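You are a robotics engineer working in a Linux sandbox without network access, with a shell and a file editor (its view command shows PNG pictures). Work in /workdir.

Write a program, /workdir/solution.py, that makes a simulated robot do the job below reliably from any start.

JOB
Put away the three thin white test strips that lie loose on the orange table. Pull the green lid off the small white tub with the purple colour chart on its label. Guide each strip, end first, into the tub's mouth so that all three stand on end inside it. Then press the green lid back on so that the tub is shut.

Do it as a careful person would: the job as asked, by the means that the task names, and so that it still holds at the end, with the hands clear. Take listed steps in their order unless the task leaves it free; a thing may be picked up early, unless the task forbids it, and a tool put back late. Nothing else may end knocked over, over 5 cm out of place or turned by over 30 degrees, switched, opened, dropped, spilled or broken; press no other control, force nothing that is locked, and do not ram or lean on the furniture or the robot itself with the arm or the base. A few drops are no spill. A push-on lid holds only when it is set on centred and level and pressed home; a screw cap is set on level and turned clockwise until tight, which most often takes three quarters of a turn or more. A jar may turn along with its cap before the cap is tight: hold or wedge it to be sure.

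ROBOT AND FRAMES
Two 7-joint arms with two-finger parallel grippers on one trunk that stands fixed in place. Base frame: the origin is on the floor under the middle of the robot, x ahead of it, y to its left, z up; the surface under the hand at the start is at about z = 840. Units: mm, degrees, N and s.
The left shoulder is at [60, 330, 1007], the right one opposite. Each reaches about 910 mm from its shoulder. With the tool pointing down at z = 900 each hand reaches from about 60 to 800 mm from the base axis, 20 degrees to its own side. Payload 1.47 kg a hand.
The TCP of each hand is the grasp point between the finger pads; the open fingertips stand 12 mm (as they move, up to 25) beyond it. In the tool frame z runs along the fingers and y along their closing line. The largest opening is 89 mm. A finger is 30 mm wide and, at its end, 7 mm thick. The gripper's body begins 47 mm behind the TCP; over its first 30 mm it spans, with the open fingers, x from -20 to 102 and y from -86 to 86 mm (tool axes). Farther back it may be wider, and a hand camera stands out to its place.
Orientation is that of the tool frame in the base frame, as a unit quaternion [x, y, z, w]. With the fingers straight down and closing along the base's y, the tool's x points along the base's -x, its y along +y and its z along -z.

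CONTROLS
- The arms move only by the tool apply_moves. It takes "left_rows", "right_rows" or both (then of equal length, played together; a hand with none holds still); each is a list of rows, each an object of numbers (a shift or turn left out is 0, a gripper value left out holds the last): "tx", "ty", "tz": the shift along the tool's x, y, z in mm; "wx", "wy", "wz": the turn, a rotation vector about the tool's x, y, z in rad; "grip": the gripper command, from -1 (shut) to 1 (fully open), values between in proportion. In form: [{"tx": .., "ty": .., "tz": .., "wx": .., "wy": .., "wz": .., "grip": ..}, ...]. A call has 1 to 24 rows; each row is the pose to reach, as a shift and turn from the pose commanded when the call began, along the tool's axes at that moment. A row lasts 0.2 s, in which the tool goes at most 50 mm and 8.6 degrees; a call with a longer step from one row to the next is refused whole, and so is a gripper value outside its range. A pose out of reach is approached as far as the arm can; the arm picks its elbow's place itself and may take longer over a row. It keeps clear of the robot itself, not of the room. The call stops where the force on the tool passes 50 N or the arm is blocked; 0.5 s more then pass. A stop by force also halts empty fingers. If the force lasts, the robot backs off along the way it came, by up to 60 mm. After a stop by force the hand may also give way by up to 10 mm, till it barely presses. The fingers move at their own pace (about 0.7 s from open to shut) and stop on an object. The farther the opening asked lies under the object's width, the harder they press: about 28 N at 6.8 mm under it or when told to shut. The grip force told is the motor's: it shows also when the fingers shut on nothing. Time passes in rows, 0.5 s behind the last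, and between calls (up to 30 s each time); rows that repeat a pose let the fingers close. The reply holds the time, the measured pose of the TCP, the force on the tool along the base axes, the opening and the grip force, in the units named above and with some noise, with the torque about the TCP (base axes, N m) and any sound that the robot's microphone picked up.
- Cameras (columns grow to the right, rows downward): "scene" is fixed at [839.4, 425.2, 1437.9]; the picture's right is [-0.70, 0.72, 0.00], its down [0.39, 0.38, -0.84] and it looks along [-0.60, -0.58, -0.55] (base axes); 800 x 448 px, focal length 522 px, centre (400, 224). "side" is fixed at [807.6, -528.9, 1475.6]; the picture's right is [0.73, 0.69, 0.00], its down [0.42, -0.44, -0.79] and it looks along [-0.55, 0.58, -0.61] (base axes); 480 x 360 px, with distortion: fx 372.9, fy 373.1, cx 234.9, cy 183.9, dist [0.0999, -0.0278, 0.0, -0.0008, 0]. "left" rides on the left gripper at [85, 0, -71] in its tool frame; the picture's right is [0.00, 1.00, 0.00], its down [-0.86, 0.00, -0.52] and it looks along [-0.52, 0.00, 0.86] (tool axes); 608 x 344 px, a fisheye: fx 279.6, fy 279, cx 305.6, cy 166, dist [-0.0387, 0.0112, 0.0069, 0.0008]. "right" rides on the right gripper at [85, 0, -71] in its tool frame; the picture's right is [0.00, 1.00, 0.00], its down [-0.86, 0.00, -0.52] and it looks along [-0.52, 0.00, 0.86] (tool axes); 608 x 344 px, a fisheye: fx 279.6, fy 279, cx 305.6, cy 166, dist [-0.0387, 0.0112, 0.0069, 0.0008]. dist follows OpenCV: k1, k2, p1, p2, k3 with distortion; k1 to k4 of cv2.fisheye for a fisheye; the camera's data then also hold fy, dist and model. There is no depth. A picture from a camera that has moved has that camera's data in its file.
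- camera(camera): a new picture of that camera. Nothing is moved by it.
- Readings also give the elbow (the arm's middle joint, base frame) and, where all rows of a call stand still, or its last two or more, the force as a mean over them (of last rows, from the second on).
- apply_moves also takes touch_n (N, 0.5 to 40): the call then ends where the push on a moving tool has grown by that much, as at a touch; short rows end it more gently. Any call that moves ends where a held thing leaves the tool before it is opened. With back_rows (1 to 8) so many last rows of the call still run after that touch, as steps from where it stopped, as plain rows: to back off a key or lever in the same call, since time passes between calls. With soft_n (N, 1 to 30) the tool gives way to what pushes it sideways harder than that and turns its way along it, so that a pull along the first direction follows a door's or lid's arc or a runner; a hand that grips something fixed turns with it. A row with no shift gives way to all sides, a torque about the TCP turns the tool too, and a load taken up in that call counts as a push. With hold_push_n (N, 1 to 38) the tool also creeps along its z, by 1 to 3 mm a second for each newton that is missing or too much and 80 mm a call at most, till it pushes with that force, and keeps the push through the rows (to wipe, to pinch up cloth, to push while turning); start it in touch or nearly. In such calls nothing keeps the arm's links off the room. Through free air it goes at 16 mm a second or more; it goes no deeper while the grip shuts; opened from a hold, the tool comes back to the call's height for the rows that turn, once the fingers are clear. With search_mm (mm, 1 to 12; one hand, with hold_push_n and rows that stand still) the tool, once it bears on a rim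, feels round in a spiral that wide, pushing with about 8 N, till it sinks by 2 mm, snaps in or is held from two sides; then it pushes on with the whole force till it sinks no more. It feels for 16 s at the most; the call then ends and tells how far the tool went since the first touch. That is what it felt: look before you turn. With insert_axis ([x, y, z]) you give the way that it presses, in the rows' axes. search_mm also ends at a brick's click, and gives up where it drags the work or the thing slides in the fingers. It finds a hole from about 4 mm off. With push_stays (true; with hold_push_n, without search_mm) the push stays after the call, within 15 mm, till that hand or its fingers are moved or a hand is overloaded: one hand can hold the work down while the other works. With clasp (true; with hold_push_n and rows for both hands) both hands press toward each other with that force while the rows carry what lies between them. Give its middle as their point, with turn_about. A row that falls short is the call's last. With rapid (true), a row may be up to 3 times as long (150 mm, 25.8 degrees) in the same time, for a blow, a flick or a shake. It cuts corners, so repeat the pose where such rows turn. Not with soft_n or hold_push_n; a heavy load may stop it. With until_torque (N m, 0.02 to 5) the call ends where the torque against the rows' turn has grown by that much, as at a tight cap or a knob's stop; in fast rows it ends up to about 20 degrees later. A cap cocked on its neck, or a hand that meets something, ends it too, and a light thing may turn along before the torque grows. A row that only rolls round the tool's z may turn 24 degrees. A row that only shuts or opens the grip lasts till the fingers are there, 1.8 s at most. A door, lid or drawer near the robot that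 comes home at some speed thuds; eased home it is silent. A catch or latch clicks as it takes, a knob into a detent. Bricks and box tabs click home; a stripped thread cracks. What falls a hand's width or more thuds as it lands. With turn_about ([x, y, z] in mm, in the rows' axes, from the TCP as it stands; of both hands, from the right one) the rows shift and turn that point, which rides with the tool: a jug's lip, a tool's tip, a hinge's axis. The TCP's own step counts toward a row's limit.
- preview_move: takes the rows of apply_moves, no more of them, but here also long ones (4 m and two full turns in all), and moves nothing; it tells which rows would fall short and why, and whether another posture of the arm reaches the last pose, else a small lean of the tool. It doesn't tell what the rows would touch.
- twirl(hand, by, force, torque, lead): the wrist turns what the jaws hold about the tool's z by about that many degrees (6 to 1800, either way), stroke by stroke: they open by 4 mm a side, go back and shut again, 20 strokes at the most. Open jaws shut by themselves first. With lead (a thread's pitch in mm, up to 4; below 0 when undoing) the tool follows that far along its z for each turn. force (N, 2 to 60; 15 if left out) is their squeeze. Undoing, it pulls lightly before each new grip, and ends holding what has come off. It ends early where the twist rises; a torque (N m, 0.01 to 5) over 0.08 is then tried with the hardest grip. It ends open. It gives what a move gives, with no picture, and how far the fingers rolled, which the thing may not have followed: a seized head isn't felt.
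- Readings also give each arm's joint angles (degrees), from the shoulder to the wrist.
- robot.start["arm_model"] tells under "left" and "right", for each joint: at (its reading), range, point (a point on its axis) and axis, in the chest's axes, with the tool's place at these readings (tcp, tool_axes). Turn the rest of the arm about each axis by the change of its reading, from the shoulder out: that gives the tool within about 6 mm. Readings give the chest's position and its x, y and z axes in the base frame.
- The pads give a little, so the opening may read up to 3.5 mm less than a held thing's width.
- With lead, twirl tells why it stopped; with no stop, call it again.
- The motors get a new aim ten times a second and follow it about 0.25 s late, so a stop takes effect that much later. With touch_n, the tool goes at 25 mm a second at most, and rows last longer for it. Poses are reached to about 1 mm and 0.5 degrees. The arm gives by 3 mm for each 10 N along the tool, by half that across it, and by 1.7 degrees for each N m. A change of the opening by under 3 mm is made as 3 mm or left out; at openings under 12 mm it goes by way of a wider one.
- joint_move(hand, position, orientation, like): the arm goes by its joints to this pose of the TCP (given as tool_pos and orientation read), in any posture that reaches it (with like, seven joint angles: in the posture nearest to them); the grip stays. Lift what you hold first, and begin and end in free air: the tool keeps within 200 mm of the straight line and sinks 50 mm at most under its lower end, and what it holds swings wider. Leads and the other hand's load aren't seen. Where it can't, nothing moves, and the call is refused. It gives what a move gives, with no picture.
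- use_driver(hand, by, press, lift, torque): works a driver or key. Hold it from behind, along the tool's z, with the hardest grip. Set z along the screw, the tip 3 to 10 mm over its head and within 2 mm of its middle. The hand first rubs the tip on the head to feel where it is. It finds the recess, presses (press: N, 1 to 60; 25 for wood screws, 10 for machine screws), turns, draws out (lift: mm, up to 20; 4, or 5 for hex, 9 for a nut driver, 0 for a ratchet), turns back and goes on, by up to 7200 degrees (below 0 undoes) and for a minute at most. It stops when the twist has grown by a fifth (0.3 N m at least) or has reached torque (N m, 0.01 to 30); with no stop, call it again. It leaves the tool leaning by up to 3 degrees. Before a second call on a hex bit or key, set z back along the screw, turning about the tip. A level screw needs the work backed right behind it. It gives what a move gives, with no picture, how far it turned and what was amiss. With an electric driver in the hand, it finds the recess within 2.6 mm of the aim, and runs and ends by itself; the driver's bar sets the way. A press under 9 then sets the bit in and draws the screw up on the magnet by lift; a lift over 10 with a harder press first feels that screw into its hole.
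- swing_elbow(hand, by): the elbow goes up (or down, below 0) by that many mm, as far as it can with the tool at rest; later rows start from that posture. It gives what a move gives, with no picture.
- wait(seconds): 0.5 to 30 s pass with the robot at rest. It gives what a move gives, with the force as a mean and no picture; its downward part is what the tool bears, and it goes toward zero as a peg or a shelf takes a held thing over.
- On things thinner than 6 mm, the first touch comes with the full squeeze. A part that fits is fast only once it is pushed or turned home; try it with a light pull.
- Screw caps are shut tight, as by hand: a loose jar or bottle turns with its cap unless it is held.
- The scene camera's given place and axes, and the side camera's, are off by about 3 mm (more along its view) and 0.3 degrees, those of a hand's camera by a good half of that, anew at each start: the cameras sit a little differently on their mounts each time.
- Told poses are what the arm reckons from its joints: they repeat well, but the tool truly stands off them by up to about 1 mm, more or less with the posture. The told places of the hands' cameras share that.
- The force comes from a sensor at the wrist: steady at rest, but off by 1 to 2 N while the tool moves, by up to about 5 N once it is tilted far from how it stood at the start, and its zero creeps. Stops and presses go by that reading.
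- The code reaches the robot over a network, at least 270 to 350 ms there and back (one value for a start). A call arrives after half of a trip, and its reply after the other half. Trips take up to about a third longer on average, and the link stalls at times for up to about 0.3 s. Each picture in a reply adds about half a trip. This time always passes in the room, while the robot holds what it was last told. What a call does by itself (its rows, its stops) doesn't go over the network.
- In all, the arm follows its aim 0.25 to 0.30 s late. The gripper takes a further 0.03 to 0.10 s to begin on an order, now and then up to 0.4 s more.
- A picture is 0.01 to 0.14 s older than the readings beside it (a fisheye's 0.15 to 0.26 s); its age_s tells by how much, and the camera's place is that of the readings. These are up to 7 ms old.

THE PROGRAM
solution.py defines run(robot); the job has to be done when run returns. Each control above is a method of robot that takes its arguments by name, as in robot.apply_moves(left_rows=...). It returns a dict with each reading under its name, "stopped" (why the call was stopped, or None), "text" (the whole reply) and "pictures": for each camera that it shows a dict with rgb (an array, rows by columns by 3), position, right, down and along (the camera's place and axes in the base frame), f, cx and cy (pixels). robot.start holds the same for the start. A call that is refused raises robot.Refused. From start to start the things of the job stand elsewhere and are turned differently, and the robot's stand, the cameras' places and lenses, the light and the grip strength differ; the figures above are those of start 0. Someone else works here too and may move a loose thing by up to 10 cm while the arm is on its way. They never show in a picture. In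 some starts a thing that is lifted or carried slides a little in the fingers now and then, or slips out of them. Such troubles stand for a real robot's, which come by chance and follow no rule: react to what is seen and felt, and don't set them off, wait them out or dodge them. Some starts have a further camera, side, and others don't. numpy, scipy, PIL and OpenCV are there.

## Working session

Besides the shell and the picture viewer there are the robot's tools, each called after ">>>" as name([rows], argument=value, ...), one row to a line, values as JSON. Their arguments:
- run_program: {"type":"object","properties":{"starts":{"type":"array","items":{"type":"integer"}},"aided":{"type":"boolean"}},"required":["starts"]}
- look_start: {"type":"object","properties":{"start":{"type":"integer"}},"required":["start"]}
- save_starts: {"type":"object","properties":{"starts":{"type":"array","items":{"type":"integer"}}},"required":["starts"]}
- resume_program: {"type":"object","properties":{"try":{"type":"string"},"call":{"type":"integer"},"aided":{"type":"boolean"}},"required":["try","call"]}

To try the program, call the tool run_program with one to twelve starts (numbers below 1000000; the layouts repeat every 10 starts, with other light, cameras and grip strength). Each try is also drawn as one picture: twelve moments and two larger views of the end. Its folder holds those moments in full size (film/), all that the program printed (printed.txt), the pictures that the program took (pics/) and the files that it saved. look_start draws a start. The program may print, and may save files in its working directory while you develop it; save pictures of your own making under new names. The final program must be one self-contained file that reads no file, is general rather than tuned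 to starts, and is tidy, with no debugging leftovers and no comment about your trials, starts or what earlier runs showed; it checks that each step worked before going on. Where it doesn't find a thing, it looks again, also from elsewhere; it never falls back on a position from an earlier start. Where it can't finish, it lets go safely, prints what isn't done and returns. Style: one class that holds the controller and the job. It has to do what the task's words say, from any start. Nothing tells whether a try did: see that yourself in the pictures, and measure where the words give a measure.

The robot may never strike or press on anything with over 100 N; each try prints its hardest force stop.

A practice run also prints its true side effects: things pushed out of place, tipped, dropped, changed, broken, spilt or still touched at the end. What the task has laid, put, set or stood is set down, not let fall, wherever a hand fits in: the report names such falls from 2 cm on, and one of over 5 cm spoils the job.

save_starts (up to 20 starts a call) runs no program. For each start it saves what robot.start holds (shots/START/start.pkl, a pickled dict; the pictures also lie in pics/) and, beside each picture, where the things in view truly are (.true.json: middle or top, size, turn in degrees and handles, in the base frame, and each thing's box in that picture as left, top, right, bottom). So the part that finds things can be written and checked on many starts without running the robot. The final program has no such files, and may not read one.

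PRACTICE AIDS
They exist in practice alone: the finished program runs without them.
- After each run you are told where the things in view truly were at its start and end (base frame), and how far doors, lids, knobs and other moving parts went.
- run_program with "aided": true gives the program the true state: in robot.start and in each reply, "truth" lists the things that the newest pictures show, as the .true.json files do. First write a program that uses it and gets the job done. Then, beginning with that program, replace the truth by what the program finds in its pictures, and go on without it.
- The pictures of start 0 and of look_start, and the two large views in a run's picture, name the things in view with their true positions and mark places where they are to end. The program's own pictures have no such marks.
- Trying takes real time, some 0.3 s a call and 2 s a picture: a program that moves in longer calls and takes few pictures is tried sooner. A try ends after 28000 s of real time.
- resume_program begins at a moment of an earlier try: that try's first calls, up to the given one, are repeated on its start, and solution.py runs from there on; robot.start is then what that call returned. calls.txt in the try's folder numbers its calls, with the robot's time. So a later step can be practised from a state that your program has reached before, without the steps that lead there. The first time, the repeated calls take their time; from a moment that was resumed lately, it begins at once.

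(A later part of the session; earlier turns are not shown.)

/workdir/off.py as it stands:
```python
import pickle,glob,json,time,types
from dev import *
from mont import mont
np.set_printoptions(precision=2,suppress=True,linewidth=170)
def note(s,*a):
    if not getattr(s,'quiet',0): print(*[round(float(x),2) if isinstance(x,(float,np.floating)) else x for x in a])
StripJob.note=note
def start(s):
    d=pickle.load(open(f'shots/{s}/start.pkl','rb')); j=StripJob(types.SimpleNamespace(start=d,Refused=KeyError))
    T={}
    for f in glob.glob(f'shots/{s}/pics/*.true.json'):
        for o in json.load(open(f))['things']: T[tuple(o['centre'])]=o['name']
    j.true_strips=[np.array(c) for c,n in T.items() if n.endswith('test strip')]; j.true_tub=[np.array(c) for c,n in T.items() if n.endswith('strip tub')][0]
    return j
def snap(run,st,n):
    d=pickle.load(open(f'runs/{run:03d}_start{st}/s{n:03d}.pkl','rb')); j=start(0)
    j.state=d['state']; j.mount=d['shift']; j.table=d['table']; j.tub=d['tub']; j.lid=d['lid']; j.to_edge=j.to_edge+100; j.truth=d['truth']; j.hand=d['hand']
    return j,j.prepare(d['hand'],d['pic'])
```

```bash
cd /workdir && cat src/70_job.py src/90_run.py && cat t15.py
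```

```text
    # ------------------------------------------------------------- surveying

    def get_ready(self):
        """Calibrate the parked hands' cameras and begin the map of the table."""
        start, pictures = self.robot.start, []
        for hand in HANDS:
            pictures += [self.prepare(hand, start["pictures"][hand], start), self.look(hand)]
            self.calibrate(hand, pictures[-2:])
        self.edge, self.outward = self.find_edge(pictures, self.over((350, 0), 0), 900, (200, 200))
        self.chart_table(pictures)

    def further_views(self):
        """Pictures from other places: round the tub, then all along the table."""
        if self.tub is not None:
            targets = [(hand, self.over(self.tub, 0), 330) for hand in HANDS]
        else:
            targets = []
        for x, y in itertools.product((450, 650), (-130, 130, -380, 380)):
            targets.append(("left" if y > 0 else "right", self.over((x, y), 0), 380))
        for hand, target, distance in targets:
            home = self.azimuth(self.arms[hand]["points"][0] - target)
            plans = self.view_plans(hand, target, distance,
                                    [(home + turn, 65, abs(turn) / 40) for turn in (-40, 0, 40)])
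            if plans:
                self.park(OTHER[hand])
                yield self.view(plans)

    def doubts(self, strip):
        return sum(self.gap(strip["centre"], place) < 14 for place in self.dismissed)

    def survey(self):
        """Find the tub, the lid and the loose strips, from more places if any is missing."""
        pictures, strips = [self.look(hand) for hand in HANDS], []
        new, further = pictures[:], self.further_views()
        while new:
            self.chart_table(new)
            tub, self.covered = self.find_tub(pictures)
            self.tub = self.tub if tub is None else tub
            self.lid = None if self.covered else self.find_lid(pictures, LID_HEIGHT)
            self.chart_table([])
            strips += [strip for strip in self.find_strips(new)
                       if self.doubts(strip) < (3 if self.inside < STRIP_COUNT else 1)
                       and all(self.gap(strip["centre"], s["centre"]) > 14 for s in strips)]
            self.strips = sorted(strips, key=self.doubts)
            if (tub is not None and (self.covered or self.lid is not None)
                    and len(strips) + self.inside >= STRIP_COUNT):
                break
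            new = list(itertools.islice(further, 1))
            pictures += new
        self.note("survey", self.tub, self.covered, self.lid, len(strips), self.inside)  # DEV
        self.stand_back()
        if tub is None:
            raise RuntimeError("the tub is not in sight")

    def check_tub(self, picture):
        """Update the tub's place from a close picture; it must still be about where it was."""
        place = (self.find_lid([picture], SHUT_HEIGHT, self.tub) if self.covered
                 else self.find_mouth([picture], [20]))
        if place is None or self.gap(place, self.tub) > 15:
            raise RuntimeError("the tub is not where it was")
        self.tub = place

    # ------------------------------------------------------- the tub and lid

    def hold_way(self, hand, azimuth):
        """From free air down beside the tub, then forward until the fingers flank it."""
        rotation, ahead = self.aim(azimuth, 10), self.heading(azimuth)
        grasp = self.over(self.tub, 54) - 13 * ahead
        ready = grasp - 70 * ahead + 10 * UP, rotation
        return [self.entry(hand, ready), ready, (grasp, rotation)]

    def down_way(self, hand, place, azimuth, heights):
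        """From free air straight down over a place, fingers first."""
        way = [(self.over(place, height), self.aim(azimuth)) for height in heights]
        return [self.entry(hand, way[0])] + way

    def plan_lid_work(self, lid_options):
        """Plans for one hand to hold the tub, each with its partner's plan for the lid."""
        pairs = []
        for holder in HANDS:
            options = []
            for azimuth in range(-180, 180, 15):
                way = self.hold_way(holder, azimuth)
                options.append(dict(way=way, azimuth=azimuth, cost=self.crowding(way[:2], WIDE)
                                    + self.crowding(way[1:], WIDE, but="tub")))
            holds = {hold["azimuth"]: hold for hold in self.plan(holder, options)}
            options = [dict(option, azimuth=azimuth) for azimuth in holds
                       for option in lid_options(OTHER[holder], azimuth)]
            for partner in self.plan(OTHER[holder], options):
                hold = holds[partner["azimuth"]]
                room = self.arm_gap(hold, partner, meet=self.tub)
                if room > 5:
                    cost = hold["cost"] + partner["cost"] + 3 * max(0, 1 - room / 50)
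                    pairs.append(dict(hold, partner=partner, cost=cost))
        return sorted(pairs, key=lambda pair: pair["cost"])

    def hold_tub(self, plans):
        """Grip the tub from the side, looking afresh before each stretch; returns the plan."""
        plan = self.begin(plans, "hold the tub")
        hand = plan["hand"]
        for stage in (1, 2):
            self.check_tub(self.look(hand))
            way = self.hold_way(hand, plan["azimuth"])
            self.way_out[hand] = way[stage - 1::-1]
            self.follow(hand, [way[stage]], speed=240 / stage ** 2, opening=WIDE)
        self.check_tub(self.look(hand))
        self.follow(hand, self.hold_way(hand, plan["azimuth"])[2:], speed=30)
        if abs(self.grip(hand, 0) - 2 * TUB_RADIUS) > 5:
            raise RuntimeError("the tub is not in the fingers")
        position, rotation = self.commanded[hand]
        self.way_back[hand] = [(position - 25 * UP, rotation)]
        self.note("holding", self.tub, self.opening(hand), self.force(hand))  # DEV
        return plan

    def plan_lid_place(self, hold):
        """A way for the lid from over the tub to a bare spot beside it."""
        hand, rotation = OTHER[hold["hand"]], self.aim(hold["azimuth"])
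        options = []
        for turn, distance in itertools.product(range(-80, 81, 20), (100, 140, 180)):
            spot = self.tub + distance * self.heading(hold["azimuth"] + turn)
            way = [(self.over(place, height), rotation)
                   for place, height in ((self.tub, LID_CARRY), (spot, LID_CARRY), (spot, 38))]
            edge = self.map_value(self.to_edge, spot)
            room = min([self.gap(spot, place) - radius for place, radius, _ in self.obstacles()]
                       + [self.map_value(self.to_clutter, spot) - 20, edge])
            if room > LID_RADIUS + 8:
                options.append(dict(way=way, cost=distance / 150 + 5 * max(0, 1 - room / 100)
                                    + self.crowding(way[1:], WIDE)))
        for plan in self.plan(hand, options, from_here=True):
            if self.arm_gap(hold, plan, meet=self.tub) > 5:
                return plan["way"]
        raise RuntimeError("found no place for the lid")

    def grip_lid(self, hand, place, height):
        if self.move(hand, self.over(place, height), speed=25, touch=6):
            raise RuntimeError("the fingers met something beside the lid")
        if abs(self.grip(hand, 0) - 2 * LID_RADIUS) > 4:
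            raise RuntimeError("the lid is not in the fingers")
        self.note("lid gripped", self.opening(hand), self.force(hand))  # DEV

    def open_tub(self):
        """Hold the tub, pull the lid straight off and lay it on the table."""
        hold = self.hold_tub(self.plan_lid_work(lambda hand, azimuth: [
            dict(way=self.down_way(hand, self.tub, azimuth, (LID_CARRY, SHUT_HEIGHT)), cost=0)]))
        hand = self.begin([hold["partner"]], "reach the lid")["hand"]
        self.move(hand, self.over(self.tub, LID_CARRY), opening=WIDE - 6)
        way = self.plan_lid_place(hold)
        self.check_tub(self.look(hand))
        self.grip_lid(hand, self.tub, SHUT_HEIGHT + LID_GRIP)
        self.shut, self.heard = False, ""
        self.move(hand, self.over(self.tub, LID_CARRY), speed=7.5)
        self.note("pulled", self.opening(hand), self.force(hand), self.force(hold["hand"]))  # DEV
        self.look(hold["hand"])  # DEV
        if "pop" not in self.heard and abs(self.force(hand)[2]) > 5:
            self.move(hand, self.over(self.tub, SHUT_HEIGHT + LID_GRIP), speed=7.5)
            raise RuntimeError("the lid did not come off")
        self.way_back[hand] = way[1:] + [(self.over(way[2][0], 15), way[2][1])]
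        self.let_go(hand)

    def shut_tub(self):
        """Hold the tub, set the lid on it and press it home."""
        if self.lid is None:
            raise RuntimeError("the lid is not in sight")

        def options(hand, azimuth):
            for turn in (0, -45, 45, -90, 90):
                way = self.down_way(hand, self.lid, azimuth + turn, (70, 24, LID_CARRY))
                yield dict(way=way + self.down_way(hand, self.tub, azimuth, (LID_CARRY, 100))[1:],
                           cost=abs(turn) / 90 + self.crowding(way[:3], WIDE, but="lid"))

        hold = self.hold_tub(self.plan_lid_work(options))
        plan = self.begin([hold["partner"]], "reach the lid")
        hand = plan["hand"]
        self.check_lid(hand)
        self.move(hand, self.over(self.lid, 45), opening=WIDE - 6)
        self.check_lid(hand)
        self.grip_lid(hand, self.lid, LID_HEIGHT + LID_GRIP + 1)
        lifted = self.over(self.lid, LID_CARRY), self.commanded[hand][1]
        hover = self.over(self.tub, LID_CARRY), self.aim(hold["azimuth"])
        self.way_back[hand] = [(self.over(self.lid, h), lifted[1]) for h in (LID_CARRY, 38, 15)]
        self.follow(hand, [lifted, hover], speed=150)
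        self.way_back[hand].insert(0, hover)
        self.heard = ""
        self.seat_lid(hand)
        self.way_back[hand] = []
        self.grip(hand, WIDE - 6)
        self.press_lid(hand)

    def check_lid(self, hand):
        """Update the lying lid's place from a close picture."""
        place = self.find_lid([self.look(hand)], LID_HEIGHT, self.lid)
        if place is None or self.gap(place, self.lid) > 15:
            raise RuntimeError("the lid has moved")
        self.lid = place

    def seat_lid(self, hand):
        """Lower the held lid over the tub's mouth, feeling for it if it lands on the rim."""
        position = self.pose(hand)[0]
        top, quality = self.fit_cylinder([self.look(h) for h in HANDS], "lid",
                                         position - LID_GRIP * UP, (12, 12, 12), (2, 0.5, 0.15))
        self.note("lid held", top - position, quality)  # DEV
        if quality < 0.5:
            raise RuntimeError("the lid does not lie level in the fingers")
        on_rim = self.over(self.tub, TUB_HEIGHT + LID_HEIGHT) + position - top
        self.move(hand, on_rim + 4 * UP, speed=25, touch=3)
        self.move(hand, on_rim - 14 * UP, speed=4, touch=9)
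        self.note("lowered", self.pose(hand)[0] - on_rim, self.force(hand))  # DEV
        if self.pose(hand)[0][2] > on_rim[2] - 5:
            self.play(hand, [self.commanded[hand]] * 4, hold_push_n=8, search_mm=5)
            self.note("searched", self.pose(hand)[0] - on_rim, self.force(hand))  # DEV
        if self.pose(hand)[0][2] > on_rim[2] - 5:
            self.shift(hand, 30 * UP, speed=30)
            self.commanded[hand] = self.pose(hand)
            raise RuntimeError("the lid did not go over the rim")

    def press_lid(self, hand):
        """Press on the lid's middle with the fingertips until it snaps home."""
        self.move(hand, self.over(self.tub, SHUT_HEIGHT + FINGER_TIP + 9), speed=60)
        self.grip(hand, 14)
        home = self.over(self.tub, SHUT_HEIGHT + FINGER_TIP)
        for force in (25, 39):
            deep = home - ARM_GIVE * force * UP, self.commanded[hand][1]
            self.play(hand, self.between(self.commanded[hand], deep, np.linspace(0, 1, 24)),
                      touch_n=force)
            self.note("pressed", force, self.pose(hand)[0] - home, self.force(hand), self.heard)  # DEV
            self.move(hand, home + 5 * UP, speed=40)
            if "snap" in self.heard:
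                break
        touched = self.move(hand, home - 5 * UP, speed=2.5, touch=3)
        self.note("lid height", self.pose(hand)[0] - home, self.force(hand))  # DEV
        self.shut = "snap" in self.heard and touched and self.pose(hand)[0][2] < home[2] + 3
        self.move(hand, self.over(self.tub, LID_CARRY))
        self.look(OTHER[hand])  # DEV
        if not self.shut:
            raise RuntimeError("the lid did not go home")


    # --------------------------------------------------------------- the job

    def let_go(self, hand):
        """Take a hand's load along its way back, set it on the table, open and draw clear."""
        way, self.way_back[hand] = self.way_back[hand], []
        self.follow(hand, way[:-1], speed=150)
        self.follow(hand, way[-1:], speed=5, touch=3)
        if way: self.note("set down", hand, self.pose(hand)[0])  # DEV
        if self.state[hand + "_finger_force"] > 5:
            self.grip(hand, min(self.opening(hand) + 22, FULL_OPENING))
        way, self.way_out[hand] = self.way_out[hand], []
        self.follow(hand, way, speed=120)

    def stand_back(self):
        """Let go of everything, the tub last, and park the hands."""
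        first, last = sorted(HANDS, key=lambda h: (bool(self.way_out[h]), bool(self.way_back[h])))
        try:
            self.let_go(first)
            self.park(first)
        except self.troubles as trouble:
            print(f"Moving the {last} hand first: {trouble}.")
        for hand in (last, first):
            self.let_go(hand)
            self.park(hand)

    def advance(self):
        """Survey the table and do what comes next; False if nothing is left to do."""
        self.stand_back()
        if self.edge is None:
            self.get_ready()
        self.survey()
        self.begun = []
        strip = self.inspect(self.strips[0]) if self.strips else None
        if self.covered and self.shut and strip is None:
            return False
        self.begun = []
        if self.covered:
            self.open_tub()
        elif strip:
            del self.strips[0]      # the others stay, as things to keep clear of
            self.fetch_strip(strip)
        else:
            self.shut_tub()
        return True

    def run(self):
        """Work step by step; after a setback, take stock of the table and carry on."""
        for _ in range(MOST_STEPS):
            try:
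                if not self.advance():
                    break
            except self.troubles as trouble:
                self.failed += self.begun
                self.note("SETBACK", trouble)  # DEV
                print(f"Setback: {trouble}.")
        try:
            self.stand_back()
        except self.troubles as trouble:
            print(f"Not done: the hands are not clear, as {trouble}.")
        self.report()

    def report(self):
        missing = max(STRIP_COUNT - self.inside, len(self.strips))
        if missing:
            print(f"Not done: {missing} of the strips may not be in the tub.")
        if not (self.shut and self.covered):
            print("Not done: the lid is not pressed home.")
        elif not missing:
            print("Done: the strips stand in the tub and it is shut.")


def run(robot):
    StripJob(robot).run()
from off import *
import re
from multiprocessing import Pool
def work(f):
    run,st=map(int,re.findall(r'\d+',f)); out=[]; L=open(f).read().split('\n'); tub=lid=None; purpose=''
    J,p0=snap(run,st,0); p1=snap(run,st,1)[1]; J.quiet=1; j0=start(st%20); P=[j0.prepare(h,j0.robot.start['pictures'][h]) for h in HANDS]+[p0,p1]
    J.edge,J.outward=J.find_edge(P,J.over((350,0),0),900,(200,200)); J.chart_table(P)
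    for i,l in enumerate(L):
        if ' begin ' in l: purpose=l.split()[2]
        if ' pic ' not in l: continue
        n=int(l.split()[2])
        for m in re.findall(r"\['(p tub|b lid)', (\[.*?\]), (\d+)",l):
            if m[0]=='b lid': lid=np.array(eval(m[1]))
            else: tub=np.array(eval(m[1]))
        if purpose=='park' and 'lid? 91' in L[i+1]:
            j,q=snap(run,st,n); p=snap(run,st,n-1)[1]; J.tub=j.tub
            for h in (91,13):
                J.find_lid([p,q],h); on=abs(lid[2]+7-840-h)<10
                tr=[r for r in J.found if on and J.gap(r[0],lid)<15]; fa=[r for r in J.found if not(on and J.gap(r[0],lid)<25)]
                if on: out.append((f'true{h}',)+max(tr,key=lambda r:r[1],default=(0,0,0,0))[1:]+(run,st,n))
                out+=[(f'false{h}',)+r[1:]+(run,st,n) for r in fa if r[1]>.55]
    return out
R=sum(Pool(2).map(work,[f for f in sorted(glob.glob('runs/0[23]*/log.txt')) if f[5:8] in '024 025 026 028 030']),[])
pickle.dump(R,open('R.pkl','wb'))
for k in sorted({r[0] for r in R}):
    a=np.array([r[1:] for r in R if r[0]==k]); print(k,len(a)); print(np.percentile(a[:,:3],[0,2,10,50,90,98,100],axis=0).T)
    if k[0]=='f': print(a[np.argsort(-a[:,0])[:5]])
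```

```bash
cd /workdir && cat src/30_plan.py src/40_motion.py src/50_vision.py
```

```text
    # -------------------------------------------------------------- planning

    def read_arm_model(self, hand):
        start = self.robot.start
        model, chest = start["arm_model"][hand], np.array(start["chest axes"])
        places = np.array([*model["point"], model["tcp"]]) @ chest + start["chest position"]
        axes = np.array(model["axis"]) @ chest
        tool_axes = Rotation.from_matrix((model["tool_axes"] @ chest).T).as_matrix()
        limits = np.array(model["range"], float) + [5, -5]
        limits[3] = 30, 170      # the elbow neither stretched nor folded right up
        return dict(at=np.radians(model["at"]), limits=np.radians(limits), points=places[:-1],
                    axes=axes / np.linalg.norm(axes, axis=1, keepdims=True),
                    tool=(places[-1], tool_axes))

    def forward(self, hand, joints):
        """Tool positions and rotations, joint points and axes for rows of angles."""
        arm = self.arms[hand]
        turn, shift, points, axes = np.tile(np.eye(3), (len(joints), 1, 1)), 0.0, [], []
        for point, axis, angle in zip(arm["points"], arm["axes"], (joints - arm["at"]).T):
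            points.append(turn @ point + shift)
            axes.append(turn @ axis)
            turn = turn @ Rotation.from_rotvec(angle[:, None] * axis).as_matrix()
            shift = points[-1] - turn @ point
        return (turn @ arm["tool"][0] + shift, turn @ arm["tool"][1],
                np.stack(points, axis=1), np.stack(axes, axis=1))

    def inverse(self, hand, positions, rotations, joints, steps, free=1.0):
        """Damped least-squares steps towards poses: the angles, and which got there."""
        for _ in range(steps):
            tool, turn, points, axes = self.forward(hand, joints)
            twist = Rotation.from_matrix(rotations @ turn.transpose(0, 2, 1)).as_rotvec()
            error = np.hstack([(positions - tool) / 300, twist])
            levers = np.cross(axes, tool[:, None] - points) / 300
            jacobian = np.concatenate([levers, axes], axis=2).transpose(0, 2, 1) * free
            across = jacobian.transpose(0, 2, 1)
            change = across @ np.linalg.solve(jacobian @ across + 1e-3 * np.eye(6), error[..., None])
            change = change[..., 0] / np.maximum(1, np.abs(change).max(axis=1) / 0.4)
            joints = np.clip(joints + change, *self.arms[hand]["limits"].T)
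        return joints, np.linalg.norm(error, axis=1) < 0.004

    def balls(self, hand, joints):
        """Centres and radii of balls that enclose the hand (the first four) and the arm."""
        tool, turn, points, _ = self.forward(hand, joints)
        on_hand = np.array([[0, 0, 0], [0, 0, -65], [0, 0, -125], [94, 0, -80], [0, 0, -190],
                            [0, 0, -250]])
        centres = [tool + turn @ offset for offset in on_hand]
        for first, last in ((4, 3), (3, 1)):
            centres += list(np.linspace(points[:, first], points[:, last], 5, endpoint=False))
        return np.stack(centres, axis=1), np.array([45, 70, 60, 30, 45, 50] + [60] * 10)

    @staticmethod
    def hand_points(opening):
        """Points on the hand, in the tool frame."""
        boxes = [(-15, 15, opening / 2 + 12, -15, 22), (-14, 14, 52 + 0.39 * opening, -85, -30),
                 (-21, 34, 52, -77, -44), (-30, 37, 52, -155, -80), (-57, -30, 18, -117, -80),
                 (74, 114, 14, -98, -64)]
        points = []
        for x0, x1, half, z0, z1 in boxes:
            points += itertools.product((x0, x1), np.linspace(-half, half, int(half / 9) + 2),
                                        np.linspace(z0, z1, int((z1 - z0) / 25) + 2))
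        return np.array(points)

    def map_value(self, chart, points):
        index = np.rint((points[..., :2] - self.cells[0, 0, :2]) / MAP_CELL).astype(int)
        index = np.clip(index, 0, np.array(chart.shape) - 1)
        return chart[index[..., 0], index[..., 1]]

    def obstacles(self, but=None):
        """Upright cylinders (place, radius, height) round the strips, the tub and the lid."""
        things = dict(tub=(self.tub, LID_RADIUS if self.covered else TUB_RADIUS, SHUT_HEIGHT),
                      lid=(self.lid, LID_RADIUS, LID_HEIGHT))
        return [thing for name, thing in things.items() if name != but and thing[0] is not None] + [
            (strip["centre"] + s * self.heading(strip["azimuth"]), 6, STRIP_WIDTH)
            for strip in self.strips for s in (-32, -16, 0, 16, 32)]

    def clutter_cost(self, points, radii=0.0):
        """Cost of the nearness of a row of balls to the other things on the table."""
        aside = self.map_value(self.to_clutter, points) - radii
        above = points[..., 2] - radii - self.table
        return sum(weight * np.maximum(0, 1 - np.maximum(aside, above - height) / 35) ** 2
                   for height, weight in ((LOW_CLUTTER, 8), (TALL_CLUTTER, 0.1))).max(axis=-1)

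    def crowding(self, way, opening, but=None, load=()):
        """Cost of the hand's nearness to things along a way; infinite if it touches."""
        poses = self.subdivide(way, 20, 20)
        shape = np.vstack([self.hand_points(opening), *load])
        points = np.concatenate([position + shape @ rotation.T for position, rotation in poses])
        height = points[:, 2] - self.table
        room = min([np.maximum(self.gap(points, place) - radius, height - top).min()
                    for place, radius, top in self.obstacles(but)], default=100.0)
        return np.inf if room < 2 else 3 * max(0, 1 - room / 20) + self.clutter_cost(points)

    def entry(self, hand, pose):
        """The pose in free air, well within reach, from which a low pose is approached."""
        shoulder = self.arms[hand]["points"][0]
        share = min(1.0, (780 + 200 * pose[1][2, 2]) / self.gap(pose[0], shoulder))
        height = max(TRAVEL_HEIGHT, pose[0][2] - self.table)
        return self.over(shoulder + share * (pose[0] - shoulder), height), pose[1]

    def plan(self, hand, options, from_here=False):
        """Rank options by how well the arm can follow them, leaving out those it can't.

        An option is a dict with a "way" (equally many poses in each) and a "cost".
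        It comes back with the hand, the joint angles along it and the full cost.
        """
        options = [option for option in options if np.isfinite(option["cost"])]
        if not options:
            return []
        arm = self.arms[hand]
        ways = [o["way"][:1] + [pose for first, last in zip(o["way"], o["way"][1:])
                                for pose in self.between(first, last, (1 / 3, 2 / 3, 1))]
                for o in options]
        seeds = [self.joints(hand)] if from_here else [
            [0, 0.2, 0, 1.9, twist, bend, roll] for roll in (-2, 0, 2)
            for twist, bend in ((0, 1), (0, -0.7), (2, 1), (-2, 1))]
        index = np.repeat(np.arange(len(options)), len(seeds))
        positions = np.array([[p for p, _ in way] for way in ways])[index]
        rotations = np.array([[r for _, r in way] for way in ways])[index]
        joints = np.tile(np.array(seeds, float), (len(options), 1))
        if not from_here:
            bearing = self.azimuth(positions[:, 0] - arm["points"][0])
            joints[:, 0] = np.radians(bearing) * arm["axes"][0, 2]
            joints, _ = self.inverse(hand, positions[:, 0], rotations[:, 0], joints, 30,
                                     free=np.arange(7) != 2)
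        shoulders = np.array([self.arms[h]["points"][0] for h in HANDS])[:, None, None]
        track, lowest, nearest, clutter, good = [], np.inf, np.inf, 0.0, True
        for on_the_way in np.linspace(self.joints(hand), joints, 5)[1:-1]:
            clutter = np.maximum(clutter, self.clutter_cost(*self.balls(hand, on_the_way)))
        for k in range(positions.shape[1]):
            joints, reached = self.inverse(hand, positions[:, k], rotations[:, k], joints, 5)
            centres, radii = self.balls(hand, joints)
            lowest = np.minimum(lowest, (centres[..., 2] - radii)[:, 5:].min(axis=1) - self.table)
            nearest = np.minimum(nearest, (self.gap(centres, shoulders) - radii)[..., :7].min(axis=(0, 2)))
            clutter = np.maximum(clutter, self.clutter_cost(centres[:, 4:], radii[4:]))
            good &= reached
            track.append(joints)
        track = np.stack(track, axis=1)
        margin = np.minimum(track - arm["limits"][:, 0], arm["limits"][:, 1] - track).min(axis=1)
        swing = np.abs(np.diff(track, axis=1)).max(axis=2)
        good &= ((lowest > 10) & (nearest > SHOULDER_RADIUS) & (swing.max(axis=1) < 0.7)
                 & (margin.min(axis=1) > 0.01))
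        strain = (4 * (np.maximum(0, 1 - margin / 0.45) ** 2).sum(axis=1) + 0.4 * swing.sum(axis=1)
                  + 3 * np.maximum(0, 1 - lowest / LOW_CLUTTER) ** 2 + clutter
                  + 2 * np.maximum(0, 1 - (nearest - SHOULDER_RADIUS) / 60) ** 2)
        plans = {}
        for k in sorted(np.flatnonzero(good), key=lambda k: strain[k]):
            option = options[index[k]]
            plans.setdefault(index[k], dict(option, hand=hand, track=track[k],
                                            cost=option["cost"] + strain[k]))
        return sorted(plans.values(), key=lambda plan: plan["cost"])

    def arm_gap(self, first, second, meet=None):
        """The least room between two planned ways; the hands may meet over one place."""
        (a, radii), (b, _) = (self.balls(p["hand"], p["track"]) for p in (first, second))
        room = cdist(a.reshape(-1, 3), b.reshape(-1, 3)).reshape(a.shape[:2] + b.shape[:2])
        room = room.min(axis=0) - radii[:, None, None] - radii
        if meet is not None:
            beyond = (b[:, 0] - meet) @ self.heading(first["azimuth"]) > -15
            facing = (b[:, 3] - b[:, 0]) @ self.heading(first["azimuth"]) > 88
            room[:4, beyond & facing, :4] = np.inf
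        return room.min()

    # ---------------------------------------------------------------- motion

    def pose(self, hand, state=None):
        state = state or self.state
        return (np.array(state[hand + "_tool_pos"], float),
                Rotation.from_quat(state[hand + "_orientation"]).as_matrix())

    def joints(self, hand):
        return np.radians(self.state[hand + "_joint angles"])

    def opening(self, hand):
        return self.state[hand + "_opening"]

    def force(self, hand):
        return np.array(self.state[hand + "_ft_force"])

    def play(self, hand, poses, opening=None, **options):
        """Send poses as rows and keep track of the commanded pose; returns any stop."""
        for first in range(0, len(poses), 24):
            part, (origin, axes) = poses[first:first + 24], self.commanded[hand]
            rows = []
            for position, rotation in part:
                values = np.r_[axes.T @ (position - origin),
                               Rotation.from_matrix(axes.T @ rotation).as_rotvec()]
                rows.append(dict(zip(("tx", "ty", "tz", "wx", "wy", "wz"), values.tolist())))
                if opening is not None:
                    rows[-1]["grip"] = float(2 * opening / FULL_OPENING - 1)
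            self.state = self.robot.apply_moves(**{hand + "_rows": rows}, **options)
            self.heard += " " + str(self.state.get("heard", ""))
            self.parked[hand] = False
            extra = {k: v for k, v in self.state.items() if not k.startswith(("left_", "right_", "chest", "text", "truth", "pic", "time", "left joints", "right joints", "stopped in", "stops so", "hardest")) and v and "as much as was asked" not in str(v)}  # DEV
            if extra: self.note("   reply", hand, str(extra)[:330], self.pose(hand)[0], self.state[hand + "_ft_force"])  # DEV
            stop, reached = self.state["stopped"], self.pose(hand)
            fell_short = "out of reach" in self.state["text"] or "short by" in self.state["text"]
            distance, angle = self.apart(reached, part[-1])
            astray = distance > 3 + ARM_GIVE * np.linalg.norm(self.force(hand))
            if not stop and distance > 2 + ARM_GIVE * np.linalg.norm(self.force(hand)): self.note("   astray", hand, reached[0] - part[-1][0], angle, self.force(hand), len(part), options)  # DEV
            if stop and "row's line" in stop:
                line = part[-1][0] - origin
                share = (reached[0] - origin) @ line / max(line @ line, 1e-6)
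                self.commanded[hand] = self.between((origin, axes), part[-1], [share])[0]
            else:
                self.commanded[hand] = reached if stop or fell_short or astray else part[-1]
            if stop and "left the tool" in stop:
                self.way_back[hand], self.way_out[hand] = [], []
                raise RuntimeError(f"something slipped from the {hand} hand")
            if stop:
                return stop
            if fell_short and (distance > 3 or angle > 2):
                return "the arm fell short"
        return None

    def follow(self, hand, way, speed=200.0, opening=None, touch=None):
        """Go through poses in straight lines; True if a touch that was asked for ended it."""
        poses = self.subdivide([self.commanded[hand], *way], 0.2 * speed, 7.5)
        stop = self.play(hand, poses[1:], opening, **({"touch_n": touch} if touch else {}))
        if stop and not (touch and "as was asked" in stop):
            raise RuntimeError(f"the {hand} hand did not get there ({stop})")
        return bool(stop)

    def move(self, hand, position, **options):
        return self.follow(hand, [(position, self.commanded[hand][1])], **options)

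    def shift(self, hand, offset, **options):
        return self.move(hand, self.commanded[hand][0] + offset, **options)

    def grip(self, hand, opening):
        self.play(hand, [self.commanded[hand]] * 2, opening)
        return self.opening(hand)

    def rise(self, hand):
        """Leave the table upwards, into free air."""
        position, rotation = self.commanded[hand]
        if position[2] < self.table + TRAVEL_HEIGHT - 10:
            clear = self.over(position, max(130.0, position[2] - self.table)), rotation
            self.follow(hand, [clear, self.entry(hand, clear)])

    def swing(self, hand, pose, joints):
        """Go by the joints through free air; False if the robot finds no way."""
        try:
            self.state = self.robot.joint_move(
                hand=hand, position=pose[0].tolist(), like=np.degrees(joints).tolist(),
                orientation=Rotation.from_matrix(pose[1]).as_quat().tolist())
        except self.robot.Refused:
            self.note("swing refused", hand, pose[0], __import__("sys").exc_info()[1])  # DEV
            return False
        distance, angle = self.apart(self.pose(hand), pose)
        arrived = not self.state["stopped"] and distance < 3 and angle < 2
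        if not arrived or np.abs(joints - self.joints(hand)).max() > 0.5: self.note("swing odd", hand, self.state["stopped"], distance, angle, np.degrees(joints), np.degrees(self.joints(hand)))  # DEV
        self.commanded[hand] = pose if arrived else self.pose(hand)
        self.parked[hand] = False
        return arrived

    def begin(self, plans, purpose):
        """Bring a hand to the first pose of the best plan, shunning those that have failed."""
        def cost(plan):
            return plan["cost"] + sum(np.abs(plan["track"][k] - failed["track"][k]).max() < 0.15
                                      for failed in self.failed for k in (0, -1))

        for plan in sorted(plans, key=cost)[:6]:
            self.rise(plan["hand"])
            if self.swing(plan["hand"], plan["way"][0], plan["track"][0]):
                self.note("begin", purpose, plan["hand"], plan["cost"], {k: round(float(v)) for k, v in plan.items() if k in ("azimuth", "pinch", "bearing", "elevation")}, np.degrees(plan["track"][-1]).round())  # DEV
                self.begun.append(plan)
                return plan
        raise RuntimeError("found no way to " + purpose)

    def park(self, hand):
        """Take a hand, open, up to its own side, from where it overlooks the table."""
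        if not self.parked[hand]:
            place = self.arms[hand]["points"][0] + [280, 40 * SIDE[hand], 0]
            home = self.over(place, 370), self.aim(120 * SIDE[hand], 110)
            self.begin(self.plan(hand, [dict(way=[home, home], cost=0)]), "park")
            if self.opening(hand) < FULL_OPENING - 2:
                self.grip(hand, FULL_OPENING)
            self.parked[hand] = True

    def view_plans(self, hand, target, distance, sights):
        """Plans that point a hand's camera at a target; a sight is (bearing, elevation, cost)."""
        options = []
        for bearing, elevation, cost in sights:
            e = np.radians(elevation)
            camera = target + distance * (np.cos(e) * self.heading(bearing) + np.sin(e) * UP)
            for rotation in (self.aim(bearing + 180, elevation - CAMERA_TILT + 6),
                             self.aim(bearing, 186 - elevation - CAMERA_TILT)):
                pose = camera - rotation @ CAMERA_PLACE, rotation
                options.append(dict(way=[self.entry(hand, pose), pose], bearing=bearing,
                                    elevation=elevation,  # DEV
                                    cost=cost + self.crowding([pose], FULL_OPENING)))
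        return self.plan(hand, options)

    def view(self, plans):
        """Take a picture by the best of these viewing plans."""
        plan = self.begin(plans, "get a view")
        self.follow(plan["hand"], plan["way"][1:], opening=FULL_OPENING)
        return self.look(plan["hand"])

    # -------------------------------------------------------------- pictures

    def prepare(self, hand, picture, state=None):
        """Correct a picture's camera place and add its colour maps."""
        position, rotation = self.pose(hand, state)
        rgb = picture["rgb"].astype(np.float32)
        r, g, b = cv2.split(rgb)
        orange = (r > 1.45 * g) & (r > 1.6 * b) & (r > 60) & (g - b < 0.4 * (r - b))
        wood = np.median(rgb[orange], axis=0) if orange.any() else np.array([2.0, 1.0, 1.0])
        grey_share = (wood[1] + wood[2]) / (2 * wood[0])
        pale = ((g + b) / 2 - grey_share * r) / ((1 - grey_share) * wood[0])
        blue = 0.72 * b * wood[1] / wood[2]        # the table's hue tells the colour cast
        return dict(
            picture,
            position=position + rotation @ self.mount[hand],
            orange=orange.astype(np.float32),
            pale=pale.astype(np.float32),
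            green=np.clip(((g - np.maximum(r, blue)) / (g + 25) - 0.03) / 0.15, 0, 1),
            white=(rgb.min(axis=2) / wood[0]).astype(np.float32),
            bright=(rgb.max(axis=2) / wood[0]).astype(np.float32))

    def look(self, hand):
        reply = self.robot.camera(camera=hand)
        self.dump(hand, reply)  # DEV
        return self.prepare(hand, reply["pictures"][hand])

    @staticmethod
    def project(picture, points):
        """Pixels of base-frame points in a hand camera's fisheye picture."""
        offset = points - picture["position"]
        x, y, z = (offset @ picture[axis] for axis in ("right", "down", "along"))
        radius = np.hypot(x, y) + 1e-9
        angle = np.arctan2(radius, z)
        scale = angle * np.polyval([*picture["dist"][::-1], 1], angle ** 2) / radius
        return np.stack([picture["cx"] + picture["f"] * x * scale,
                         picture["cy"] + picture["fy"] * y * scale], axis=-1) - 0.5

    @staticmethod
    def pixel_values(image, pixels):
        return ndimage.map_coordinates(image, [pixels[..., 1], pixels[..., 0]], order=1)

    def sample(self, picture, layer, points):
        return self.pixel_values(picture[layer], self.project(picture, points))

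    def best_shift(self, score, spans, steps):
        """Coarse-to-fine search of the shift that scores highest."""
        best, spans = np.zeros(len(spans)), np.array(spans, float)
        for step in steps:
            shifts = best + self.lattice(spans, step)
            scores = score(shifts, step)
            best, spans = shifts[np.argmax(scores)], np.minimum(spans, 2 * step)
        return best, float(scores.max())

    def calibrate(self, hand, pictures):
        """Find a hand camera's true place from the outline of its open fingers.

        The last picture is the present one. The others show the same fingers
        against other ground, so that nothing dark is left behind them.
        """
        edges = [((15, 50.9, 4), (15, 50.9, 8), (0, 1, 0)),
                 ((14.3, 46.5, 12.1), (14.3, 49.5, 12.1), (1, 0, 1)),
                 ((-10, 45.7, 12.9), (10, 45.7, 12.9), (0, -1, 0)),
                 ((-15, 44.4, -18), (-15, 44.4, 6), (0, -1, 0))]
        position, rotation = self.pose(hand)
        picture = pictures[-1]
        light = np.minimum(np.max([p["bright"] for p in pictures], axis=0), 0.9)
        points, normals = [], []
        for (first, last, out), side in itertools.product(edges, (1, -1)):
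            to_base = rotation * [1, side, 1]
            edge = position + np.linspace(first, last, 7) @ to_base.T
            a, b, c = self.project(picture, np.array([edge[0], edge[-1], edge[0] + to_base @ out]))
            normal = np.array([a[1] - b[1], b[0] - a[0]]) / np.linalg.norm(b - a)
            points += list(edge)
            normals += [normal * np.sign(normal @ (c - a))] * len(edge)
        points, normals = np.array(points), np.array(normals)

        def contrast(shifts, step):
            pixels = self.project(picture, points + (shifts @ rotation.T)[:, None])
            reach = normals * max(1.0, 2 * step)
            return (self.pixel_values(light, pixels + reach)
                    - self.pixel_values(light, pixels - reach)).mean(axis=1)

        shift, quality = self.best_shift(contrast, (7, 7, 7), (1, 0.3, 0.1))
        if quality > 0.15:
            self.mount[hand] = self.mount[hand] - shift
        self.note("camera", hand, self.mount[hand], quality)  # DEV
```

```bash
cd /workdir && cat src/80_strips.py; cat ed.py build.py; ls runs | tail -3
```

```text
    # ------------------------------------------------------------ the strips

    def hidden(self, strip, sight):
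        """The share of a strip that the tub hides from a camera in the given direction."""
        points = strip["centre"] + np.linspace(-40, 40, 9)[:, None] * self.heading(strip["azimuth"])
        rays = np.linspace(points, points + sight * TUB_HEIGHT / sight[2], 12)
        return (self.gap(rays, self.tub) < TUB_RADIUS + 6).any(axis=0).mean()

    def inspect(self, guess):
        """Take a close, steep look at a strip; its breadth then tells how it lies."""
        sights = []
        for turn in (-120, -90, -60, 60, 90, 120):
            bearing = guess["azimuth"] + turn
            hidden = self.hidden(guess, -self.aim(bearing + 180, 73)[:, 2])
            sights.append((bearing, 73, abs(abs(turn) - 90) / 60 + 20 * hidden))
        picture = self.view([plan for hand in HANDS
                             for plan in self.view_plans(hand, guess["centre"], 240, sights)])
        self.dismissed.append(guess["centre"])
        strip = self.check_strip(picture, guess, 25)
        self.dismissed.pop()
        self.stand_back()
        return strip

    def check_strip(self, picture, strip, within):
        """A strip as a close picture shows it; it must still be about where it was."""
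        guesses = self.find_strips([picture], strip["centre"])
        for seen in sorted(guesses, key=lambda guess: self.gap(guess["centre"], strip["centre"])):
            flat = seen["width"] * seen["level"] > 3.4
            if flat:
                seen = self.trace_strip(picture, self.over(seen["centre"], 0), seen["azimuth"]) or seen
            turn = (seen["azimuth"] - strip["azimuth"] + 90) % 180 - 90
            if max(self.gap(seen["centre"], strip["centre"]), abs(turn)) < within:
                return dict(centre=seen["centre"], azimuth=strip["azimuth"] + turn, flat=flat)
        raise RuntimeError("no strip lies where one was seen")

    def pinch_way(self, hand, strip, side):
        """Down to an upright strip's end, slantwise, as it hardly shows from straight above."""
        azimuth = strip["azimuth"]
        place = strip["centre"] + (STRIP_LENGTH / 2 + FINGER_HALF - BITE) * self.heading(azimuth)
        way = [(self.over(place + aside * self.heading(azimuth + side), height), self.aim(azimuth))
               for aside, height in ((14, FINGER_TIP + 8), (0, FINGER_TIP + 4), (0, 170))]
        return [self.entry(hand, way[0])] + way

    def face_way(self, hand, strip):
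        """To an overhanging strip's end with a finger above and one below, then in and up."""
        side = 90 * np.sign(np.sin(np.radians(strip["azimuth"] - self.outward)))
        x, z = self.heading(strip["azimuth"]), self.aim(strip["azimuth"] + side, 24)[:, 2]
        rotation = np.column_stack([x, np.cross(z, x), z])
        place = self.over(strip["centre"] - STRIP_LENGTH / 2 * x, 2.5) - rotation @ STRIP_TIP
        inward = -self.heading(self.outward)
        way = [(place + shift, rotation)
               for shift in (-30 * z, 0, 30 * inward + 40 * UP, 90 * inward + 165 * UP)]
        return [self.entry(hand, way[0])] + way

    def insert_way(self, azimuth, tip):
        """Poses that bring a held strip's tip over the mouth, and then all of it inside."""
        rotation, ahead = self.aim(azimuth, 18), self.heading(azimuth)
        corner = rotation @ [-FINGER_HALF, 0, FINGER_TIP]
        return [(self.over(self.tub, TUB_HEIGHT + 18) - rotation @ tip, rotation),
                (self.over(self.tub, TUB_HEIGHT - 5.5) + 9 * ahead - corner, rotation)]

    def plan_watching(self):
        """Plans for each hand to look at the tub's mouth from the side."""
        sights = []
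        for bearing, elevation in itertools.product(range(-180, 180, 20), (35, 45, 55)):
            behind = self.tub - 140 / np.tan(np.radians(elevation - 8)) * self.heading(bearing)
            bare = min(self.map_value(self.to_edge, behind), self.map_value(self.to_clutter, behind))
            sights.append((bearing, elevation, abs(elevation - 45) / 15 + np.clip(1 - bare / 30, 0, 1)))
        views = {hand: self.view_plans(hand, self.over(self.tub, 90), 260, sights) for hand in HANDS}
        for view in views["left"] + views["right"]:
            view["swing"] = dict(view, track=np.vstack(
                [np.linspace(self.joints(view["hand"]), view["track"][0], 8), view["track"]]))
        return views

    def plan_stowing(self, strip, views):
        """Plans for either hand to take a strip into the tub, with views for the other hand."""
        inserts = {azimuth: self.insert_way(azimuth, STRIP_TIP) for azimuth in range(-180, 180, 30)}
        costs = {azimuth: self.crowding(way, 8, but="tub") for azimuth, way in inserts.items()}
        plans = []
        for hand in HANDS:
            if strip["flat"]:
                picks = [dict(way=self.face_way(hand, strip))]
            else:
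                ends = strip, dict(strip, azimuth=strip["azimuth"] + 180)
                picks = [dict(way=self.pinch_way(hand, end, side), strip=end, side=side)
                         for end in ends for side in (90, -90)]
            options = []
            for pick in picks:
                cost = self.crowding(pick["way"], 46)
                options += [dict(pick, way=pick["way"] + insert, azimuth=azimuth,
                                 cost=cost + costs[azimuth]) for azimuth, insert in inserts.items()
                            if self.apart(pick["way"][-1], insert[0])[1] < 150]
            for plan in self.plan(hand, options):
                stay, watch = dict(plan, track=plan["track"][-4:]), []
                for view in views[OTHER[hand]]:
                    turn = abs((view["bearing"] - plan["azimuth"] + 180) % 360 - 180)
                    room = self.arm_gap(stay, view["swing"]) if 25 < turn < 135 else 0
                    if room > 20:
                        watch.append(dict(view, cost=view["cost"] + abs(turn - 85) / 40 + 50 / room))
                if watch:
                    cost = plan["cost"] + min(view["cost"] for view in watch) + 2 / len(watch)
                    plans.append(dict(plan, watch=watch, cost=cost))
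        return sorted(plans, key=lambda plan: plan["cost"])

    def touch_table(self, hand):
        if not self.shift(hand, -11 * UP, speed=2.5, touch=2.5):
            raise RuntimeError("the fingers did not reach the table")
        self.note("table at", self.pose(hand)[0])  # DEV

    def take_upright_strip(self, plans):
        """Come down astride a strip's end, feel for the table, and stow the strip."""
        plan = self.begin(plans, "take a strip")
        hand = plan["hand"]
        self.follow(hand, plan["way"][1:2], 120, opening=46)
        strip = self.check_strip(self.look(hand), plan["strip"], 10)
        if strip["flat"]:
            raise RuntimeError("the strip has fallen flat")
        self.follow(hand, self.pinch_way(hand, strip, plan["side"])[2:3], 60)
        self.grip(hand, 16)
        self.touch_table(hand)
        self.shift(hand, 0.6 * UP)
        self.stow_strip(plan)

    def take_overhanging_strip(self, plans, strip):
        """Come down in front of the table, bring the fingers round a strip's end, and stow it."""
        plan = self.begin(plans, "take a strip")
        hand = plan["hand"]
        way = self.face_way(hand, strip)
        self.follow(hand, way[1:2], 120, opening=24)
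        self.way_out[hand] = way[1::-1]
        if self.follow(hand, way[2:3], 15, touch=4):
            raise RuntimeError("the fingers met the table's edge")
        self.look(hand)  # DEV
        self.stow_strip(dict(plan, way=way + plan["way"][-2:]))

    def stow_strip(self, plan):
        """Grip a strip, lower it into the tub under the other hand's camera and let go."""
        hand = plan["hand"]
        if self.grip(hand, 0) < 0.15:
            raise RuntimeError("the fingers shut on nothing")
        position, rotation = self.commanded[hand]
        carry = plan["way"][3:-1]
        self.way_back[hand] = carry[-2::-1] + [(position + h * UP, rotation) for h in (6, 0.5)]
        self.follow(hand, carry, speed=150)
        self.way_back[hand].insert(0, carry[-1])

        before = self.view(plan["watch"])
        self.check_tub(before)
        hover, inside = self.insert_way(plan["azimuth"], self.find_held_strip(before, hand))
        self.follow(hand, [hover], speed=60)
        if self.opening(hand) < 0.15:
            self.way_back[hand], self.way_out[hand] = [], []
            raise RuntimeError("the strip is gone from the fingers")
        if self.follow(hand, [inside], speed=25, touch=3):
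            raise RuntimeError("the strip did not go into the tub")
        foot = self.plane_grid(self.tub[:2], (28, 28), 2, self.table)
        change = (self.sample(self.look(OTHER[hand]), "orange", foot)
                  - self.sample(before, "orange", foot))
        self.note("   foot", np.abs(change).mean(), self.opening(hand))  # DEV
        if np.abs(change).mean() > 0.2:
            raise RuntimeError("the tub has moved")
        self.way_back[hand], self.way_out[hand] = [], []
        self.grip(hand, 4.5)
        self.inside += 1
        self.shift(hand, 85 * UP, speed=80)

    # ------------------------------------------------- strips that lie flat

    def press_pose(self, strip, press):
        """The pose in which the fingertips bear on a strip."""
        rotation = self.aim(strip["azimuth"] + press["turn"])
        spot = self.over(strip["centre"] + press["along"] * self.heading(strip["azimuth"]), 0)
        return spot - rotation @ [press["aside"], 0, FINGER_TIP], rotation

    def plan_slides(self, slides):
        """Plans for either hand to slide a strip, each from a dict with strip, goal and press."""
        plans = []
        for hand in HANDS:
            options = []
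            for slide in slides:
                strip, press = slide["strip"], slide["press"]
                first, last = self.press_pose(strip, press), self.press_pose(slide["goal"], press)
                distance, turn = self.apart(first, last)
                if self.map_value(self.to_edge, first[0]) < 15 or turn > 3 + SLIDE_TURN * distance:
                    continue
                above = [(position + SLIDE_LOOK * UP, rotation) for position, rotation in (first, last)]
                way = [self.entry(hand, first), above[0], first, last, above[1]]
                load = [(strip["centre"] + s * self.heading(strip["azimuth"]) - first[0]) @ first[1]
                        for s in (-40, -25, 25, 40)]
                under_way = self.between(first, last, (0.15, 1))
                crowding = max(self.crowding(way, press["opening"]),
                               self.crowding(under_way, press["opening"], load=load))
                options.append(dict(slide, way=way,
                                    cost=slide["cost"] + distance / 100 + turn / 90 + crowding))
            plans += self.plan(hand, options)
        return sorted(plans, key=lambda plan: plan["cost"])

    def plan_slide_to_edge(self, strip, views):
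        """Plans that leave a strip's end over the table's edge, with plans to stow it from there."""
        along, slides = self.heading(self.outward + 90), []
        nearest = self.edge + along * ((strip["centre"] - self.edge) @ along)
        for offset, slant, end in itertools.product(range(-300, 301, 50), (-45, 45), (0, 180)):
            edge, azimuth = nearest + offset * along, self.outward + slant
            goal = dict(centre=edge + (OVERHANG - STRIP_LENGTH / 2) * self.heading(azimuth),
                        azimuth=azimuth, flat=True, edge=edge)
            if self.map_value(self.to_edge, edge - 50 * self.heading(self.outward)) > 40:
                slides.append(dict(strip=dict(strip, azimuth=strip["azimuth"] + end), goal=goal,
                                   press=dict(along=-8, aside=0, turn=2 * slant, opening=24), cost=0))
        plans = []
        for plan in self.plan_slides(slides)[:24]:
            stowing = self.plan_stowing(plan["goal"], views)
            if stowing:
                plans.append(dict(plan, stowing=stowing, cost=plan["cost"] + stowing[0]["cost"]))
        return plans

    def plan_slide_clear(self, strip):
        """Plans that slide a strip out of a tight place, on to more open table."""
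        goals = []
        for bearing in range(0, 360, 30):
            centre = strip["centre"] + 80 * self.heading(bearing)
            room = min([self.gap(centre, place) for place, _, _ in self.obstacles()]
                       + [self.map_value(self.to_clutter, centre)])
            if min(room, self.map_value(self.to_edge, centre)) > 40:
                goals.append((dict(strip, centre=centre), 400 / room))
        return self.plan_slides([
            dict(strip=strip, goal=goal, cost=cost + abs(along) / 25 - aside / 10,
                 press=dict(along=along, aside=aside, turn=turn, opening=0))
            for goal, cost in sorted(goals, key=lambda goal: goal[1])[:5]
            for along in (-28, 0, 28) for aside in (0, -10) for turn in range(0, 360, 45)])

    def slide_strip(self, plans):
        """Slide a strip in short legs, looking after each; at the table's edge, take it."""
        plan = self.begin(plans, "slide a strip")
        hand, strip, goal, press = (plan[key] for key in ("hand", "strip", "goal", "press"))
        self.note("   slide", strip, goal, press)  # DEV
        for leg in range(9):
            position, rotation = self.press_pose(strip, press)
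            self.follow(hand, [(position + SLIDE_LOOK * UP, rotation)], 100, press["opening"])
            picture = self.look(hand)
            strip = self.check_strip(picture, strip, 40 if leg else 10)
            rest = self.over(goal["centre"], 0) - self.over(strip["centre"], 0)
            turn = (goal["azimuth"] - strip["azimuth"] + 180) % 360 - 180
            distance = np.linalg.norm(rest)
            if "edge" not in goal:
                if distance < 35:
                    return
            elif abs(turn) > 6 + 1.5 * SLIDE_TURN * distance:
                break
            elif distance > 185:
                rest, turn = rest * 130 / distance, turn * 130 / distance
            elif distance > 70:
                rest *= 1 - 40 / distance
            else:
                rest += self.find_edge([picture], goal["edge"], 90, (30, 0))[0] - goal["edge"]
                self.note("   rest", rest, turn)  # DEV
                if abs(rest @ self.heading(self.outward)) < 2.2 and abs(turn) < 6:
                    self.stand_back()
                    return self.take_overhanging_strip(plan["stowing"], strip)
            position, rotation = self.press_pose(strip, press)
            self.follow(hand, [(position + h * UP, rotation) for h in (SLIDE_LOOK - 10, 5)], 80)
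            self.touch_table(hand)
            strip = dict(strip, centre=strip["centre"] + rest, azimuth=strip["azimuth"] + turn)
            self.drag(hand, self.press_pose(strip, press))
        raise RuntimeError("the strip did not follow the fingers")

    def drag(self, hand, pose):
        """Move over the table to a pose with a light, even push."""
        position, rotation = first = self.commanded[hand]
        poses = self.subdivide([first, (np.r_[pose[0][:2], position[2]], pose[1])], 4.5, 5)
        stop = self.play(hand, [first] * 4 + poses, hold_push_n=6.5, touch_n=15)
        self.note("dragged", self.pose(hand)[0], self.force(hand), stop)  # DEV
        self.shift(hand, 25 * UP, speed=40)
        self.commanded[hand] = self.pose(hand)
        if stop:
            raise RuntimeError("the fingers caught on the table")

    def fetch_strip(self, strip):
        """Stow a strip, first sliding it to where it can be gripped if need be."""
        views = self.plan_watching()
        plans = [] if strip["flat"] else self.plan_stowing(strip, views)
        if plans:
            return self.take_upright_strip(plans)
        plans = self.plan_slide_to_edge(strip, views) or self.plan_slide_clear(strip)
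        if not plans:
            self.dismissed.append(strip["centre"])
        return self.slide_strip(plans)
def sub(f,a,b):
    f='src/'+[x for x in __import__('os').listdir('src') if x.startswith(str(f))][0]
    s=open(f).read(); assert s.count(a)==1,(f,a,s.count(a)); open(f,'w').write(s.replace(a,b))
def func(f,name,new):
    import re
    f='src/'+[x for x in __import__('os').listdir('src') if x.startswith(str(f))][0]
    s=open(f).read(); m=re.search(r'^    def '+name+r'\(.*?(?=^\n+(?:    (?:def |@|# -)|def )|\Z)',s,re.S|re.M); assert m,name
    open(f,'w').write(s[:m.start()]+new.strip('\n')+'\n'+s[m.end():])
import glob,sys,re
src=''.join(open(f).read() for f in sorted(glob.glob('src/*.py')))
if len(sys.argv)>1 and sys.argv[1]=='final':
    src=''.join(l for l in src.splitlines(True) if not l.rstrip().endswith('# DEV'))
    open('solution.py','w').write(src)
else:
    open('dev.py','w').write(src)
    open('solution.py','w').write(src+(open(sys.argv[1]).read() if len(sys.argv)>1 else ''))
030_start47
030_start48
030_start49
```

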